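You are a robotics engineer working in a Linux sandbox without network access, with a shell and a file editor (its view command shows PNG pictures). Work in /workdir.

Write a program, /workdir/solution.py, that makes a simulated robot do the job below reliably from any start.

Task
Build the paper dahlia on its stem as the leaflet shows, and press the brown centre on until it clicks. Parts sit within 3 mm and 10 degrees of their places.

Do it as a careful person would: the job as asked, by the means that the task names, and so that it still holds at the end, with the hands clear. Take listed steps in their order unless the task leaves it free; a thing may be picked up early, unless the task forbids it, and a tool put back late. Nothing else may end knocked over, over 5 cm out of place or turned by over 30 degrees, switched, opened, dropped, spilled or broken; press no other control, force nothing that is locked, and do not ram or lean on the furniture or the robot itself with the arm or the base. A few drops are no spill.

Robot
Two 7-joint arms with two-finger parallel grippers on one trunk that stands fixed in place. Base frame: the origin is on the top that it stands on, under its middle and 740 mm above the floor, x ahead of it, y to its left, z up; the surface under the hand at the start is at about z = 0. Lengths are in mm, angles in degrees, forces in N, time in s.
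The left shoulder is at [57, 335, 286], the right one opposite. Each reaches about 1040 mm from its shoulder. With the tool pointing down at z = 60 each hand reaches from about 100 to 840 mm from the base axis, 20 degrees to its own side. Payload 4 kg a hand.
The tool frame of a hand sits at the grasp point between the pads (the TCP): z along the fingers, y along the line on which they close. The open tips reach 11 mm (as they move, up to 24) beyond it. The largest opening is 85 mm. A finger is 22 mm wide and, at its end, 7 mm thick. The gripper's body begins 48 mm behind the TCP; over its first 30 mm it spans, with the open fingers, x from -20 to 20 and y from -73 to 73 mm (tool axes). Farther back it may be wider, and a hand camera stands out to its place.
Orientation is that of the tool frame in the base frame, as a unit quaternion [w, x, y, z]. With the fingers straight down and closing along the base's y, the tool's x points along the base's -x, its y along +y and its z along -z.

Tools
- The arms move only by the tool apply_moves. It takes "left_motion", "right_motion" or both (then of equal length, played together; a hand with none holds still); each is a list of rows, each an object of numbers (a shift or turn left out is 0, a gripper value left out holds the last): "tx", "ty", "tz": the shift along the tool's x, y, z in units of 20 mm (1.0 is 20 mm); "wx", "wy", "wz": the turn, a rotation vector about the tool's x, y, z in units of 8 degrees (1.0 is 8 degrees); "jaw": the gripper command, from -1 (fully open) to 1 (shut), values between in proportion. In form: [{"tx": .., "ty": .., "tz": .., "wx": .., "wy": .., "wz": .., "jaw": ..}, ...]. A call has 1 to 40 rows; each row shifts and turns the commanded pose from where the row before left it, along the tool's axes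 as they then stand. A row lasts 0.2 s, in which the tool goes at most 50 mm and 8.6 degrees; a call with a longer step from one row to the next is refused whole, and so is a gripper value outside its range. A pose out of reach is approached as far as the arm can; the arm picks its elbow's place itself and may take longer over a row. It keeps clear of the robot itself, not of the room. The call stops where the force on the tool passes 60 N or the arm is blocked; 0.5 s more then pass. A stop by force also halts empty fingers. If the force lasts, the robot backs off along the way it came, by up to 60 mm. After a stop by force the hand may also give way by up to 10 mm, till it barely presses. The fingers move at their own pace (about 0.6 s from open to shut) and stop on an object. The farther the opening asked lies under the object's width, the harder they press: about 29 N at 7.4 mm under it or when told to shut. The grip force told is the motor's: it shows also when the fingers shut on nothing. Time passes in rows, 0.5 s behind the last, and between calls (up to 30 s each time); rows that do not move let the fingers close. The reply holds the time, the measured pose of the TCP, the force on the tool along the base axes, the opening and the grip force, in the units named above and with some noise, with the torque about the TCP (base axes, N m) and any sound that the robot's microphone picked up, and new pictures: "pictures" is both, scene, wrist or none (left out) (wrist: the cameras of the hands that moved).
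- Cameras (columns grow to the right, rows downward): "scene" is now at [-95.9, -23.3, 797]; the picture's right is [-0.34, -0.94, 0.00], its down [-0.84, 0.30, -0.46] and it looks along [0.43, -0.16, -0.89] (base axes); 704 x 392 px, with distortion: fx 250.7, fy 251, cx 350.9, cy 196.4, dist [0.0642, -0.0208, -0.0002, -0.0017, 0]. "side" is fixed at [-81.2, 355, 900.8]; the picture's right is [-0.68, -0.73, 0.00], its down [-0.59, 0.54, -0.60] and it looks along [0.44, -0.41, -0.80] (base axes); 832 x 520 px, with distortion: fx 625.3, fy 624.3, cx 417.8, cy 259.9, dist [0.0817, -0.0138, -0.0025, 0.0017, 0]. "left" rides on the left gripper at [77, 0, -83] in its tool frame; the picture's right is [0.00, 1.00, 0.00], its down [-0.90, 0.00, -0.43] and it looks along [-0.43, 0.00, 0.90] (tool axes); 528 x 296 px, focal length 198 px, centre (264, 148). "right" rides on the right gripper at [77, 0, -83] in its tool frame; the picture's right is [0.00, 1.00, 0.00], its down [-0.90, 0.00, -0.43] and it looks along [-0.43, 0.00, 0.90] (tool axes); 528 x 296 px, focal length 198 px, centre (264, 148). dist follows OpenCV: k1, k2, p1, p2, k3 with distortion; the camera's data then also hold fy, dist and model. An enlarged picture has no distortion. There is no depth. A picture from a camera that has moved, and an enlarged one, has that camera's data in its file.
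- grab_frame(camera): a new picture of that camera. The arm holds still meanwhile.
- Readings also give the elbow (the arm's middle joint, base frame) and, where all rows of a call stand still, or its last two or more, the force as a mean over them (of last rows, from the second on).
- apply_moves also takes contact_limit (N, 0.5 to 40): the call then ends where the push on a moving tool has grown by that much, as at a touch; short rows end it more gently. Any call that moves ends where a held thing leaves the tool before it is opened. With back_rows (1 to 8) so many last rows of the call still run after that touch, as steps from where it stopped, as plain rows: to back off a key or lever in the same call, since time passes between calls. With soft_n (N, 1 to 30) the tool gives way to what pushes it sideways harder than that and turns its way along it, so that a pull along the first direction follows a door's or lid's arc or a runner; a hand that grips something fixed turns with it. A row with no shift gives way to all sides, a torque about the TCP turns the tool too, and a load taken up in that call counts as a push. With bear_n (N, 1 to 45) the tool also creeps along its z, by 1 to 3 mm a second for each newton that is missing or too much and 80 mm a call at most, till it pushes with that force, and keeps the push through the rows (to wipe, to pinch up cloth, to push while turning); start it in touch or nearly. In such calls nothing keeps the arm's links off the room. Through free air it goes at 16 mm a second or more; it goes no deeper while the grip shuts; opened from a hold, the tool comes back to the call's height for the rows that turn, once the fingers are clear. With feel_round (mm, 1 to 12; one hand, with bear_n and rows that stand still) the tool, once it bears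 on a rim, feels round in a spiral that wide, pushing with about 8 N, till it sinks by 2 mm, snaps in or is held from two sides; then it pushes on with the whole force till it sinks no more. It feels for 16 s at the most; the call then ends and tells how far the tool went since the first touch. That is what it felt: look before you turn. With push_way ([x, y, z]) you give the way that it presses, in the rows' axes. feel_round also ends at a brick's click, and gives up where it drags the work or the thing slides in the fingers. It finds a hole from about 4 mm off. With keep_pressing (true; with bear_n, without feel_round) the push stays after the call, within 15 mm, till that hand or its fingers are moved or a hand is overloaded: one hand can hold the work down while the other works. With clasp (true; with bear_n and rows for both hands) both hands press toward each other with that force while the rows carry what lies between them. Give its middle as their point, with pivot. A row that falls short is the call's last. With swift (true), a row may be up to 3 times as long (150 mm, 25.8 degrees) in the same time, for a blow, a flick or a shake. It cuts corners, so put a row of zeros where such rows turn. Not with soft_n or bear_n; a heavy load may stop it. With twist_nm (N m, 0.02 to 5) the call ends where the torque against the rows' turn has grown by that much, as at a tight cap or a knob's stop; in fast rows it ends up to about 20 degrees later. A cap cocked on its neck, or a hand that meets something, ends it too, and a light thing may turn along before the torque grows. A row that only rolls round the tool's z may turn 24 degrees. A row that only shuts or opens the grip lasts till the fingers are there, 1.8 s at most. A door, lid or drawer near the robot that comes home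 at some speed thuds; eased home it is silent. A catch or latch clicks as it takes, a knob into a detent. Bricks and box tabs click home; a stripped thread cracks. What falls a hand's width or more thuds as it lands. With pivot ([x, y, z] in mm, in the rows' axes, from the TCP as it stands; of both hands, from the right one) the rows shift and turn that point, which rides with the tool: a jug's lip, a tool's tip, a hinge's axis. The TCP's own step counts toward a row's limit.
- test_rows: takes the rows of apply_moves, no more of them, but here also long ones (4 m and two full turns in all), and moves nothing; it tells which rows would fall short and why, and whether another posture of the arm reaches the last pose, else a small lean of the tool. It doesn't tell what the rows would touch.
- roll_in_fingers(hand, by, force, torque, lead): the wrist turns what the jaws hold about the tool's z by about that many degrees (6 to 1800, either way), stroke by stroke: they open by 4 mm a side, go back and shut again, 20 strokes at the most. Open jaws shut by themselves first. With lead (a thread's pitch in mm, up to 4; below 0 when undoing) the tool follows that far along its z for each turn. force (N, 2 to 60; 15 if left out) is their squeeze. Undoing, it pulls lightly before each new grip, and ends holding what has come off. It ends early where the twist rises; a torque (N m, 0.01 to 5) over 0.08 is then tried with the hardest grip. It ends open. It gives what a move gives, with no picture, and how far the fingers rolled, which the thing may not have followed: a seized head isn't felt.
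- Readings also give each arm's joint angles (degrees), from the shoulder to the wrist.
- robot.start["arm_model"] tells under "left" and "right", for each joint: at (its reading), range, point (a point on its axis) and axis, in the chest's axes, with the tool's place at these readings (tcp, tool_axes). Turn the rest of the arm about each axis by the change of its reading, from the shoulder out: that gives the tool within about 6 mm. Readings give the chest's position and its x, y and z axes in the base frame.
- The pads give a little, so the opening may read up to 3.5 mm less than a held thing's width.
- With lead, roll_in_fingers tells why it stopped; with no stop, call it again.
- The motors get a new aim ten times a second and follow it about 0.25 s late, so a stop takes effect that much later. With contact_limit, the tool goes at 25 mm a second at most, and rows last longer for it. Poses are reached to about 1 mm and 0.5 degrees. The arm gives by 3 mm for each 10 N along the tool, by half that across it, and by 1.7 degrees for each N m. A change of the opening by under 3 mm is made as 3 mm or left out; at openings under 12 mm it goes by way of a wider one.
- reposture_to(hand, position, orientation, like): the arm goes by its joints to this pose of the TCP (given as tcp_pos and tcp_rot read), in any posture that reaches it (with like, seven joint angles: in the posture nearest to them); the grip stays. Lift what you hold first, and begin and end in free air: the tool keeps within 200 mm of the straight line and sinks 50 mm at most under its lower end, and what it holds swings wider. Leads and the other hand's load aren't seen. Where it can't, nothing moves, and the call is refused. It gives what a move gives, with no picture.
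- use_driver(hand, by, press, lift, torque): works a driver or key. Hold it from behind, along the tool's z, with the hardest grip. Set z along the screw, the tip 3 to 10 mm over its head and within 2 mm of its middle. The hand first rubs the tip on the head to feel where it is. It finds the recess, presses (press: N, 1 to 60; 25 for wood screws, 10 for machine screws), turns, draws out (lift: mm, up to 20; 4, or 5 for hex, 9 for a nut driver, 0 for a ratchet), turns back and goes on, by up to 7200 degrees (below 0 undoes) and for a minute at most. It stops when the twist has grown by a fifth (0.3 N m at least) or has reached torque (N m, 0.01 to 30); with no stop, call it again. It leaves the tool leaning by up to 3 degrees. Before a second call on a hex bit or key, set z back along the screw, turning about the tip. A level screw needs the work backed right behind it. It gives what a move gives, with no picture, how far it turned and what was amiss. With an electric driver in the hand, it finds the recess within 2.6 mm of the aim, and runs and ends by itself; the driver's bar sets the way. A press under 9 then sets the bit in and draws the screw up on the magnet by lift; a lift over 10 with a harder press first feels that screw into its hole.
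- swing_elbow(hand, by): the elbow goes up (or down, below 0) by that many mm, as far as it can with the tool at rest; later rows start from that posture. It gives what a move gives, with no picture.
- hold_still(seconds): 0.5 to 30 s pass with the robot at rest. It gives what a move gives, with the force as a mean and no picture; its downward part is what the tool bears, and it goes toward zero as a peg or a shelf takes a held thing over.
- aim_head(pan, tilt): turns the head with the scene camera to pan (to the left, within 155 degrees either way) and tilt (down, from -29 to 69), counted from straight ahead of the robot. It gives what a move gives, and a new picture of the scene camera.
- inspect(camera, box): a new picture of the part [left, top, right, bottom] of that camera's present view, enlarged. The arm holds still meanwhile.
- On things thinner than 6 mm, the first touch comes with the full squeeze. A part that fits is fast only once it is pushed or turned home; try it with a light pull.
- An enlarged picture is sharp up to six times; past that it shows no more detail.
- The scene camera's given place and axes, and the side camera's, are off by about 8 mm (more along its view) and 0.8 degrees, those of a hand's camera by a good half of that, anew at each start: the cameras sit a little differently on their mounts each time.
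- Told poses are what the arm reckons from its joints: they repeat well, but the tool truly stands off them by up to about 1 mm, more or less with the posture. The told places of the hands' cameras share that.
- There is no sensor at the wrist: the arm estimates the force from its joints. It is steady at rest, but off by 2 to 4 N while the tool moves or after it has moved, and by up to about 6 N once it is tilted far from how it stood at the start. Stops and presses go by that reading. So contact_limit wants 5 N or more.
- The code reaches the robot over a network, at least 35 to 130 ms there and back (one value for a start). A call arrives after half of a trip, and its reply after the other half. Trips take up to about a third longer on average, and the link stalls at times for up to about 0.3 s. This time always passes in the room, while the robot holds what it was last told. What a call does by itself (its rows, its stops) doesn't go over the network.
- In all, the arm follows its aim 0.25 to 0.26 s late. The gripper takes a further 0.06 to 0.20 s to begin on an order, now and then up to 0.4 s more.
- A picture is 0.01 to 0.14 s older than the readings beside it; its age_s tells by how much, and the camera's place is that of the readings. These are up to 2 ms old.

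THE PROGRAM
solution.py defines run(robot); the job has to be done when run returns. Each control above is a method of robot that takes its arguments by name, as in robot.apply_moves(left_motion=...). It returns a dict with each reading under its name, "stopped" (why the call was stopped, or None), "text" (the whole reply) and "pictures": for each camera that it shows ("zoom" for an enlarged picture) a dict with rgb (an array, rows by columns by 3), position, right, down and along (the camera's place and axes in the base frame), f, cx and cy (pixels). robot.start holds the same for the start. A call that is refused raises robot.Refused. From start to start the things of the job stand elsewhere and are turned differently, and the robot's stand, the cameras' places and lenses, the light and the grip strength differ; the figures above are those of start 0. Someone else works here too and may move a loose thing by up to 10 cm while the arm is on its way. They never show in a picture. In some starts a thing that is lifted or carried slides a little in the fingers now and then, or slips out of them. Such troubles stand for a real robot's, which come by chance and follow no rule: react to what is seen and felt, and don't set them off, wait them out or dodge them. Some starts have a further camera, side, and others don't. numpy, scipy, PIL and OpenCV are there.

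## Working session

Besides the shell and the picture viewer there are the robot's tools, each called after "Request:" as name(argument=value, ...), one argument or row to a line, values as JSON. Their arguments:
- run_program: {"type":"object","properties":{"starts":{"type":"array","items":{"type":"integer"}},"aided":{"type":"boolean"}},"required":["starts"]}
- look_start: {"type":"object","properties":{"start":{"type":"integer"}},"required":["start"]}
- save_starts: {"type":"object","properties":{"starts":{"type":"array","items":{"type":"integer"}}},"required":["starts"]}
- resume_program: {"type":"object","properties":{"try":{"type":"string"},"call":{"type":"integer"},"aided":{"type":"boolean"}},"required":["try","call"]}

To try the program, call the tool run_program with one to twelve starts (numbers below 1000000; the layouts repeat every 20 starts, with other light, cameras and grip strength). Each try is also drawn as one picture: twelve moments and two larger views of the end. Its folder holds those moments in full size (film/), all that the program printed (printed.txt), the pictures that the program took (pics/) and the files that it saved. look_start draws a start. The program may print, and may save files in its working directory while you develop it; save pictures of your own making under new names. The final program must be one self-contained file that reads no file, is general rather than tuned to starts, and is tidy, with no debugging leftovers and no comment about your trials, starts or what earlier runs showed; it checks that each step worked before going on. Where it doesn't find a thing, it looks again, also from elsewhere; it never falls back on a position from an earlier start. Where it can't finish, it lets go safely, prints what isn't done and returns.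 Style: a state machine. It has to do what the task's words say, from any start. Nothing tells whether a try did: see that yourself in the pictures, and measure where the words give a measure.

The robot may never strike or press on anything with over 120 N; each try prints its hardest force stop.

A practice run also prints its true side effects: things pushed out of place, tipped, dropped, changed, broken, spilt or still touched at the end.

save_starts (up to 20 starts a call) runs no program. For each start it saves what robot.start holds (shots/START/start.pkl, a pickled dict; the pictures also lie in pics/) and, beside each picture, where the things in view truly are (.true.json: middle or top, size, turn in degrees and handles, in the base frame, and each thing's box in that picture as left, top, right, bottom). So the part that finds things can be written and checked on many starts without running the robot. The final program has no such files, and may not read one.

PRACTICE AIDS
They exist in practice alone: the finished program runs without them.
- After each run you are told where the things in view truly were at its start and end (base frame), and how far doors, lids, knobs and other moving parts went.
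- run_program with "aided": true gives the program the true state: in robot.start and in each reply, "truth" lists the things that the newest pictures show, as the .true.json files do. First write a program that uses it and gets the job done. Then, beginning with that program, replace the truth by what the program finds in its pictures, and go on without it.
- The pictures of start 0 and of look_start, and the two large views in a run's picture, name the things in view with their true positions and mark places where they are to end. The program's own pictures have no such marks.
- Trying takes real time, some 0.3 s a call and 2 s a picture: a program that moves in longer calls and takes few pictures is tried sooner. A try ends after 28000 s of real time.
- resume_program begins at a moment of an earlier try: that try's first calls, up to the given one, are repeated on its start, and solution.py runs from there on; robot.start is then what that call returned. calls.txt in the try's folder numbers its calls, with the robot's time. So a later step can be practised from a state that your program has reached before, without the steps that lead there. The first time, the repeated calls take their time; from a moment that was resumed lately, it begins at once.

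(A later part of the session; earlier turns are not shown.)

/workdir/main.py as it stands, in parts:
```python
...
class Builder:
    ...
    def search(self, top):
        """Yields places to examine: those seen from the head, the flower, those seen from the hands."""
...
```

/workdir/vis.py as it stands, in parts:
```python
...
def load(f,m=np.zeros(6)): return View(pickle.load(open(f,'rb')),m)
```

```bash
cd /workdir/runs/011_start37; grep -n "centre" printed.txt | head; sed -n '/examine. stamen/,$p' printed.txt | cut -c1-260 | head -150
```

```text
280:[find] brown centre #687 t=803.0 left
281:[examine] brown centre #690 t=807.6 left
283:[grasp] brown centre #696 t=814.5 left
289:[lift] brown centre #714 t=834.2 left
292:[align] brown centre #720 t=839.6 left
296:[set_down] brown centre #727 t=847.4 left
297:brown centre, set_down: no hand can get there
298:[recover] brown centre #727 t=847.4 left
299:[align] brown centre #728 t=848.7 left
302:brown centre, align: the left arm fell short
[examine] stamen ring #568 t=661.7 left
   refine d122 at[ 208.9 -318.1    6.3] lean[ -1.  -36.5] yaw -109.0 overlap 0.93  TRUE c[201.0, -318.0, 18.0] yaw -105.0 tilt 38 z[-10.0, 45.0]
[grasp] stamen ring #574 t=668.6 right
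     test_rows: left hand would fall short: row 6, 7, 8, 9, 10, 11, 12 (row 6: the arm would meet the other arm; short by 15.0 mm and 3.0 degrees; no clear posture reaches the last pose from here; it does with the tool turned by [-14.0, 1.0, -5.0
     test_rows: left hand would fall short: row 6, 7, 8, 9, 10, 11, 12 (row 6: the arm would meet the other arm; short by 19.0 mm and 4.0 degrees; no clear posture reaches the last pose from here; it does with the tool turned by [-10.0, 8.0, -8.0
   choose left at[ 194.9 -314.4   35. ] lean[-14.8  -9.3] yaw -156.3 wind 285 slack 145 skew 30 5.9s
   refine d124 at[ 208.  -318.3    7.9] lean[ -2.5 -35.7] yaw -109.4 overlap 0.80  TRUE c[201.0, -318.0, 18.0] yaw -105.0 tilt 38 z[-10.0, 45.0]
   sharpen d125 [-1.5 -1.1 -0.2] share 0.23 rel at[ -9.2   2.8 -74.4] lean[ 1.  29.1] yaw 42.6 w 60.4
   feel [  5.2 -11.1 -35.4] left -0.7 [ 192.6 -311.4   43.4]
   feel [ 1.1 -2.2 -7.6] left -0.2 [ 194.4 -314.    36.4]
[lift] stamen ring #594 t=697.1 left
   refine d126 at[ 206.8 -318.3  202.6] lean[ -0.1 -37.3] yaw -109.9 overlap 0.90  TRUE c[202.0, -318.0, 211.0] yaw -106.0 tilt 36 z[183.0, 239.0]
   sharpen d127 [ 0.1 -0.1 -0.1] share 0.43 rel at[ -8.5  -0.  -28.8] lean[-1.7 32.4] yaw 41.7 w 46.9
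[set_down] stamen ring #600 t=702.5 left
     test_rows: left hand would fall short: row 5, 6, 7, 8, 9, 10, 11, 12, 13 (row 5: the arm would meet the other arm; short by 3.0 mm and 19.0 degrees; another posture of the arm reaches the last pose)
   choose left at[ 266.  -270.3   37.8] lean[-11.8  30.2] yaw -161.7 wind 255 slack 69 skew 67 1.7s
   refine d128 at[ 257.2 -274.5   38.7] lean[-0.2 -1.3] yaw -120.9 overlap 0.92  TRUE c[260.0, -273.0, 50.0] yaw -121.0 tilt 1 z[38.0, 63.0]
   sharpen d129 [ 0.9  0.8 -0.1] share 0.39 rel at[ -8.4  -0.1 -29.7] lean[-1.5 33.3] yaw 40.5 w 46.9
   feel [ -0.  -0. -30.] left -0.9 [ 266.5 -270.    37.3]
[find] stamen ring #610 t=715.3 left
[examine] stamen ring #613 t=722.2 left
   refine d130 at[ 262.8 -273.5    7.3] lean[-4.9 -2. ] yaw 19.1 overlap 0.93  TRUE c[262.0, -272.0, 21.0] yaw -125.0 tilt 0 z[9.0, 33.0]
[grasp] stamen ring #619 t=731.8 right
   choose left at[ 261.7 -270.6   40.4] lean[-4.9 -2. ] yaw 82.0 wind 153 slack 110 skew 0 8.1s
   refine d132 at[ 262.2 -272.6    5.8] lean[-3.2 -1.6] yaw 19.2 overlap 0.74  TRUE c[262.0, -272.0, 21.0] yaw -125.0 tilt 0 z[9.0, 33.0]
   sharpen d133 [-2.2 -0.4  1.3] share 0.55 rel at[  0.1   2.7 -78.7] lean[ 0.7 -1.9] yaw -62.5 w 60.1
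   feel [  0.6  -2.2 -37.6] left -1.0 [ 258.8 -271.4   47.3]
   feel [ 0.2 -0.4 -8. ] left -0.7 [ 259.3 -271.5   40.7]
[lift] stamen ring #642 t=764.2 left
   refine d134 at[ 258.5 -271.7  196.6] lean[0.6 0.3] yaw 18.9 overlap 0.85  TRUE c[260.0, -273.0, 210.0] yaw -125.0 tilt 2 z[197.0, 224.0]
   refine d135 at[ 258.8 -270.6  195.5] lean[ 3.2 -0.3] yaw 18.9 overlap 0.85  TRUE c[260.0, -273.0, 210.0] yaw -125.0 tilt 2 z[197.0, 224.0]
   sharpen d136 [-0.5 -1.   1.3] share 0.86 rel at[  2.2   1.5 -32.4] lean[ 2.  -6.1] yaw -63.3 w 47.5
[align] stamen ring #648 t=769.7 left
   refine d137 at[314.4 -26.4 169.9] lean[-2.7  1.4] yaw -19.9 overlap 0.80  TRUE c[315.0, -26.0, 184.0] yaw -163.0 tilt 2 z[171.0, 197.0]
   refine d138 at[314.7 -25.9 168.7] lean[-2.2  2.2] yaw -19.6 overlap 0.80  TRUE c[315.0, -26.0, 184.0] yaw -163.0 tilt 2 z[171.0, 197.0]
   sharpen d139 [-0.7 -0.3  1.5] share 0.68 rel at[  1.3   0.3 -31.7] lean[ 1.  -3.4] yaw -64.3 w 47.5
   refine d140 at[313.2 -24.9 169.1] lean[0.7 1.8] yaw -18.6 overlap 0.77  TRUE c[314.0, -26.0, 183.0] yaw -162.0 tilt 3 z[170.0, 196.0]
   refine d141 at[313.1 -25.1 168.9] lean[-0.6  2.5] yaw -18.8 overlap 0.77  TRUE c[314.0, -26.0, 183.0] yaw -162.0 tilt 3 z[170.0, 196.0]
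   sharpen d142 [-1.  -1.   2.1] share 0.86 rel at[  0.4   0.6 -31. ] lean[ 2.5 -3.3] yaw -63.7 w 47.5
   refine d143 at[315.  -25.1 168.7] lean[-0.4  0.1] yaw -19.0 overlap 0.79  TRUE c[315.0, -25.0, 183.0] yaw -163.0 tilt 1 z[170.0, 196.0]
   refine d144 at[316.5 -24.2 166.7] lean[ 0.8 -2.5] yaw -18.9 overlap 0.78  TRUE c[315.0, -25.0, 183.0] yaw -163.0 tilt 1 z[170.0, 196.0]
   sharpen d145 [-1.  -0.9  1.9] share 0.88 rel at[  0.6   0.3 -31.2] lean[ 2.6 -3.4] yaw -63.7 w 47.5
[thread] stamen ring #675 t=790.9 left
   feel [ -0.   -0.  -23.6] left -1.1 [314.2 -24.2 177.1]
[seat] stamen ring #676 t=793.9 left
   refine d146 at[315.  -24.6 143.4] lean[-1.4  1.3] yaw -20.2 overlap 0.71  TRUE c[315.0, -25.0, 159.0] yaw -164.0 tilt 1 z[146.0, 172.0]
   refine d147 at[315.  -25.3 142.5] lean[-4.9  3. ] yaw -20.0 overlap 0.70  TRUE c[315.0, -25.0, 159.0] yaw -164.0 tilt 1 z[146.0, 172.0]
   sharpen d148 [-0.7 -0.5  1.1] share 0.53 rel at[  1.4   0.8 -32.9] lean[ 2.6 -1.4] yaw -64.9 w 47.2
   feel [-0.  -0.  -1.4] left 0.1 [313.7 -24.4 176.1]
[verify] stamen ring #683 t=799.9 left
   refine d149 at[313.5 -25.8 140.8] lean[-2.7  1.7] yaw -92.8 overlap 0.86  TRUE c[315.0, -25.0, 156.0] yaw -165.0 tilt 0 z[144.0, 168.0]
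[find] brown centre #687 t=803.0 left
[examine] brown centre #690 t=807.6 left
   refine d150 at[454.8 296.4   7.2] lean[-0.5  0. ] yaw -2.7 overlap 0.97  TRUE c[457.0, 299.0, 23.0] yaw -78.0 tilt 0 z[9.0, 36.0]
[grasp] brown centre #696 t=814.5 left
   choose left at[454.9 296.7  45. ] lean[-0.5  0. ] yaw 147.3 wind 152 slack 154 skew 0 1.0s
   refine d152 at[454.9 296.3   7.6] lean[-0.6 -0.2] yaw -2.7 overlap 0.97  TRUE c[457.0, 299.0, 23.0] yaw -78.0 tilt 0 z[9.0, 36.0]
   sharpen d153 [ 0.3 -0.1  0.5] share 0.95 rel at[  0.1  -0.6 -81.9] lean[-0.3 -0.1] yaw -149.8 w 36.3
   feel [  0.4  -0.6 -37.1] left -1.7 [454.5 296.2  52.2]
   feel [ 0.  -0.1 -8. ] left 0.4 [454.5 296.7  46.3]
[lift] brown centre #714 t=834.2 left
   refine d154 at[454.6 294.2 192.2] lean[-2.1  1. ] yaw -5.3 overlap 0.92  TRUE c[457.0, 297.0, 206.0] yaw -78.0 tilt 2 z[192.0, 221.0]
   sharpen d155 [-0. -0. -0.] share 0.94 rel at[ -0.1   2.  -37.7] lean[ 2.  -0.1] yaw -154.0 w 23.8
[align] brown centre #720 t=839.6 left
   refine d156 at[313.4 -24.5 198.1] lean[ 124.2 -103.1] yaw 29.1 overlap 0.62  TRUE c[315.0, -27.0, 182.0] yaw 180.0 tilt 2 z[168.0, 196.0]
   refine d157 at[317.  -23.9 192.9] lean[ 110.8 -100.8] yaw 16.6 overlap 0.64  TRUE c[315.0, -27.0, 182.0] yaw 180.0 tilt 2 z[168.0, 196.0]
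   sharpen d158 [ 0.1 -0.6  0.3] share 0.59 rel at[  3.2  -0.8 -14.6] lean[ -10.  -151.3] yaw -41.5 w 23.8
[set_down] brown centre #727 t=847.4 left
brown centre, set_down: no hand can get there
[recover] brown centre #727 t=847.4 left
[align] brown centre #728 t=848.7 left
     #729 t=852.3 stopped= heard=None [317.4, -21.1, 229.7] [0.2, 2.4, -0.2] w 23.8 ['left hand out of reach, approached as far as the arm can: row 15 (row 15: joint 3, 6 at its end (1 is at the shoulder); short by 1.0 mm and 7.0 degrees)']
     #730 t=853.0 stopped= heard=None [315.7, -21.1, 227.7] [0.9, 2.5, 0.1] w 23.8 ['left hand out of reach, approached as far as the arm can: row 1 (row 1: joint 3, 6 at its end (1 is at the shoulder); short by 8.0 mm and 6.0 degrees)']
brown centre, align: the left arm fell short
[recover] brown centre #730 t=853.0 left
[align] brown centre #731 t=853.8 left
     #732 t=854.5 stopped= heard=None [315.7, -22.0, 229.5] [1.0, 1.9, -0.5] w 23.8 ['left hand out of reach, approached as far as the arm can: row 1 (row 1: joint 3, 6 at its end (1 is at the shoulder); short by 2.0 mm and 7.0 degrees)']
     #733 t=855.3 stopped= heard=None [314.3, -22.0, 228.6] [1.3, 2.0, -0.4] w 23.8 ['left hand out of reach, approached as far as the arm can: row 1 (row 1: joint 3, 6 at its end (1 is at the shoulder); short by 8.0 mm and 6.0 degrees)']
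brown centre, align: the left arm fell short
[recover] brown centre #733 t=855.3 left
[set_down] brown centre #734 t=856.0 left
brown centre, set_down: no hand can get there
[recover] brown centre #734 t=856.0 left
[align] brown centre #735 t=856.9 left
     #736 t=857.6 stopped= heard=None [314.2, -22.0, 229.3] [1.6, 2.4, -0.6] w 23.8 ['left hand out of reach, approached as far as the arm can: row 1 (row 1: joint 3, 6 at its end (1 is at the shoulder); short by 2.0 mm and 7.0 degrees)']
     #737 t=858.4 stopped= heard=None [312.6, -21.7, 228.3] [1.4, 2.0, -0.2] w 23.8 ['left hand out of reach, approached as far as the arm can: row 1 (row 1: joint 3, 6 at its end (1 is at the shoulder); short by 8.0 mm and 6.0 degrees)']
brown centre, align: the left arm fell short
[recover] brown centre #737 t=858.4 left
[align] brown centre #738 t=859.1 left
     #739 t=859.9 stopped= heard=None [312.0, -21.9, 230.5] [1.6, 2.3, 0.2] w 23.8 ['left hand out of reach, approached as far as the arm can: row 1 (row 1: joint 3, 6 at its end (1 is at the shoulder); short by 2.0 mm and 7.0 degrees)']
     #740 t=860.6 stopped= heard=None [310.7, -21.8, 228.1] [1.5, 2.2, 0.0] w 23.8 ['left hand out of reach, approached as far as the arm can: row 1 (row 1: joint 3, 6 at its end (1 is at the shoulder); short by 8.0 mm and 5.0 degrees)']
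brown centre, align: the left arm fell short
[recover] brown centre #740 t=860.6 left
[set_down] brown centre #741 t=861.4 left
brown centre, set_down: no hand can get there
[recover] brown centre #741 t=861.4 left
[align] brown centre #742 t=862.2 left
     #743 t=863.0 stopped= heard=None [310.5, -22.1, 229.7] [1.8, 2.2, -0.1] w 23.8 ['left hand out of reach, approached as far as the arm can: row 1 (row 1: joint 3, 6 at its end (1 is at the shoulder); short by 2.0 mm and 6.0 degrees)']
     #744 t=863.7 stopped= heard=None [309.3, -22.0, 228.8] [1.7, 2.1, 0.0] w 23.8 ['left hand out of reach, approached as far as the arm can: row 1 (row 1: joint 3, 6 at its end (1 is at the shoulder); short by 8.0 mm and 5.0 degrees)']
brown centre, align: the left arm fell short
[recover] brown centre #744 t=863.7 left
[align] brown centre #745 t=864.5 left
     #746 t=865.2 stopped= heard=None [308.5, -22.0, 228.8] [0.8, 2.0, -0.3] w 23.8 ['left hand out of reach, approached as far as the arm can: row 1 (row 1: joint 3, 6 at its end (1 is at the shoulder); short by 3.0 mm and 6.0 degrees)']
     #747 t=866.0 stopped= heard=None [307.1, -22.3, 227.8] [0.9, 2.1, -0.3] w 23.8 ['left hand out of reach, approached as far as the arm can: row 1 (row 1: joint 3, 6 at its end (1 is at the shoulder); short by 8.0 mm and 5.0 degrees)']
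brown centre, align: the left arm fell short
[recover] brown centre #747 t=866.0 left
[set_down] brown centre #748 t=866.7 left
brown centre, set_down: no hand can get there
[recover] brown centre #748 t=866.7 left
[align] brown centre #749 t=867.6 left
     #750 t=868.3 stopped= heard=None [307.2, -22.2, 229.5] [1.1, 2.1, -0.6] w 23.8 ['left hand out of reach, approached as far as the arm can: row 1 (row 1: joint 3, 6 at its end (1 is at the shoulder); short by 3.0 mm and 6.0 degrees)']
     #751 t=869.0 stopped= heard=None [305.6, -22.2, 227.9] [1.6, 1.9, 0.6] w 23.8 ['left hand out of reach, approached as far as the arm can: row 1 (row 1: joint 3, 6 at its end (1 is at the shoulder); short by 8.0 mm and 5.0 degrees)']
brown centre, align: the left arm fell short
[set_down] brown centre #751 t=869.0 left
While withdrawing: no hand can get there
Not done: brown centre
```

```bash
cd /workdir; cat > mkset.py <<'EOF'
import sys,re,glob,json,pickle,cv2,numpy as np,os
out=[]
for run in sys.argv[1:]:
    pics={}
    for f in sorted(glob.glob(run+'/pics/*_zoom.png')):
        im=cv2.imread(f); g=(255*(cv2.GaussianBlur(im.astype(np.float32),(0,0),.8)/255)**.75)
        pics[f]=cv2.resize(g,(132,74),interpolation=cv2.INTER_AREA)
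    names=list(pics); arr=np.array([pics[n] for n in names])
    mounts=[];stands=[];w=85
    for line in open(run+'/printed.txt'):
        m=re.match(r'\s+mount (\[.*?\]) stand (\[.*?\])',line)
        if m: mounts.append(eval(m[1])); stands.append(eval(m[2]))
        m=re.match(r'\[(\w+)\] (.*?) #(\d+) t=\S+ (\w+)',line)
        if m: state,part,call,side=m[1],m[2],int(m[3]),m[4]
        m=re.match(r'\s+choose (\w+)',line)
        if m: side=m[1]
        m=re.match(r'\s+refine d(\d+) at\[(.*?)\] lean\[(.*?)\] yaw (\S+) overlap (\S+)(.*)',line)
        if m and state!='examine':
            f=glob.glob(run+'/d%s_*'%m[1])[0]; d=cv2.resize(cv2.imread(f).astype(np.float32),(132,74),interpolation=cv2.INTER_AREA)
            e=np.minimum(np.abs(arr-d),10).mean((1,2,3)); e+=[0 if int(os.path.basename(n).split('_')[0])>=call and int(os.path.basename(n).split('_')[0])<call+45 else 99 for n in names]
            n=names[e.argmin()]
            if out and out[-1]['file']==n: continue
            t=re.search(r'c(\[.*?\]) yaw (\S+) tilt (\S+) z(\[.*\])',m[6])
            out.append(dict(file=n,d=f,state=state,part=part,side=side,mount=mounts[side=='right'],stand=stands[side=='right'],at=list(map(float,m[2].split())),lean=list(map(float,m[3].split())),yaw=float(m[4]),overlap=float(m[5]),truth=(eval(t[1]),float(t[2]),float(t[3]),eval(t[4]))))
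pickle.dump(out,open('set1.pkl','wb')); print(len(out))
EOF
python3 mkset.py runs/011_start*; cat runs/011_start26/pics/005_zoom.json; python3 - <<'EOF'
import pickle,cv2,numpy as np
S=pickle.load(open('/workdir/set1.pkl','rb'))
rows=[]
for k in ('26/d011','26/d056','26/d103','26/d154','37/d146','37/d156'):
    s=[s for s in S if k in s['d']][0]; im=cv2.GaussianBlur(cv2.imread('/workdir/'+s['file']).astype(np.float32),(0,0),.8)
    hsv=cv2.cvtColor(im/255,cv2.COLOR_BGR2HSV)
    g=255*(im/255)**.5
    h=hsv.copy(); h[...,1]=1;h[...,2]=1; hh=255*cv2.cvtColor(h,cv2.COLOR_HSV2BGR)
    rows.append(np.hstack([g,hh,np.repeat(255*hsv[...,1:2],3,2)])[:,:])
    print(k,s['file'],np.percentile(hsv[...,2]*255,[1,5,25,50]))
cv2.imwrite('/tmp/m.png',cv2.resize(np.vstack(rows),None,fx=.8,fy=.8,interpolation=cv2.INTER_AREA))
EOF
```

```text
152
{"position": [-88.0, 0.0, 800.3], "right": [-0.0001, -1.0, 0.0], "down": [-0.8657, 0.0001, -0.5006], "along": [0.5006, -0.0001, -0.8657], "f": 428.5, "cx": 351.2, "cy": 178.6, "age_s": 0.106}26/d011 runs/011_start26/pics/118_zoom.png [ 1.16231506  2.5685289  22.17221308 64.90943146]
26/d056 runs/011_start26/pics/296_zoom.png [ 1.26594547  2.96157783 46.54358578 65.79389572]
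26/d103 runs/011_start26/pics/493_zoom.png [ 2.55909889  5.10329399 12.6086607  56.42517471]Traceback (most recent call last):
  File "<stdin>", line 5, in <module>
IndexError: list index out of range
```

View /tmp/m.png

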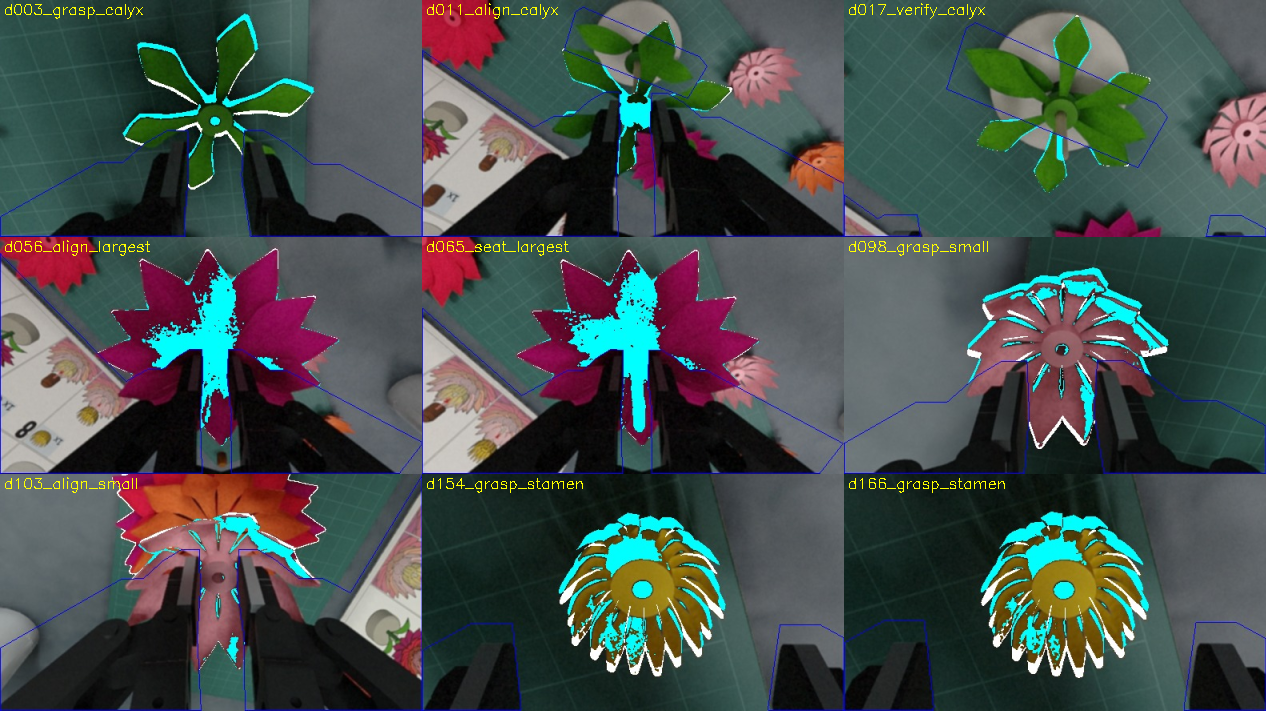

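```bash
cd /workdir; sed -i 's/; e+=\[0 if int.*$//' mkset.py; python3 mkset.py runs/011_start*; python3 - <<'EOF'
import pickle,cv2,numpy as np
S=pickle.load(open('/workdir/set1.pkl','rb'))
rows=[]
for k in ('26/d011','26/d056','26/d103','26/d154','37/d146','37/d156'):
    s=[s for s in S if k in s['d']][0]; im=cv2.GaussianBlur(cv2.imread('/workdir/'+s['file']).astype(np.float32),(0,0),.8)
    hsv=cv2.cvtColor(im/255,cv2.COLOR_BGR2HSV)
    g=255*(im/255)**.5
    h=hsv.copy(); h[...,1]=1;h[...,2]=1; hh=255*cv2.cvtColor(h,cv2.COLOR_HSV2BGR)
    rows.append(np.hstack([g,hh,np.repeat(255*hsv[...,1:2],3,2)])[:,:])
    print(k,s['file'],np.percentile(hsv[...,2]*255,[1,5,25,50]))
cv2.imwrite('/tmp/m.png',cv2.resize(np.vstack(rows),None,fx=.8,fy=.8,interpolation=cv2.INTER_AREA))
EOF
```

```text
194
26/d011 runs/011_start26/pics/118_zoom.png [ 1.16231506  2.5685289  22.17221308 64.90943146]
26/d056 runs/011_start26/pics/296_zoom.png [ 1.26594547  2.96157783 46.54358578 65.79389572]
26/d103 runs/011_start26/pics/502_zoom.png [ 3.25874961  6.93368285 15.46553731 70.55858612]
26/d154 runs/011_start26/pics/688_zoom.png [ 3.31449962  6.77813168 18.14649057 27.79120731]
37/d146 runs/011_start37/pics/726_zoom.png [ 5.34770453  8.36384401 76.8107338  94.23441315]
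37/d156 runs/011_start37/pics/774_zoom.png [ 3.49133431  6.53403594 41.55031681 79.915802  ][ WARN:0@0.091] global loadsave.cpp:1063 imwrite_ Unsupported depth image for selected encoder is fallbacked to CV_8U.
```

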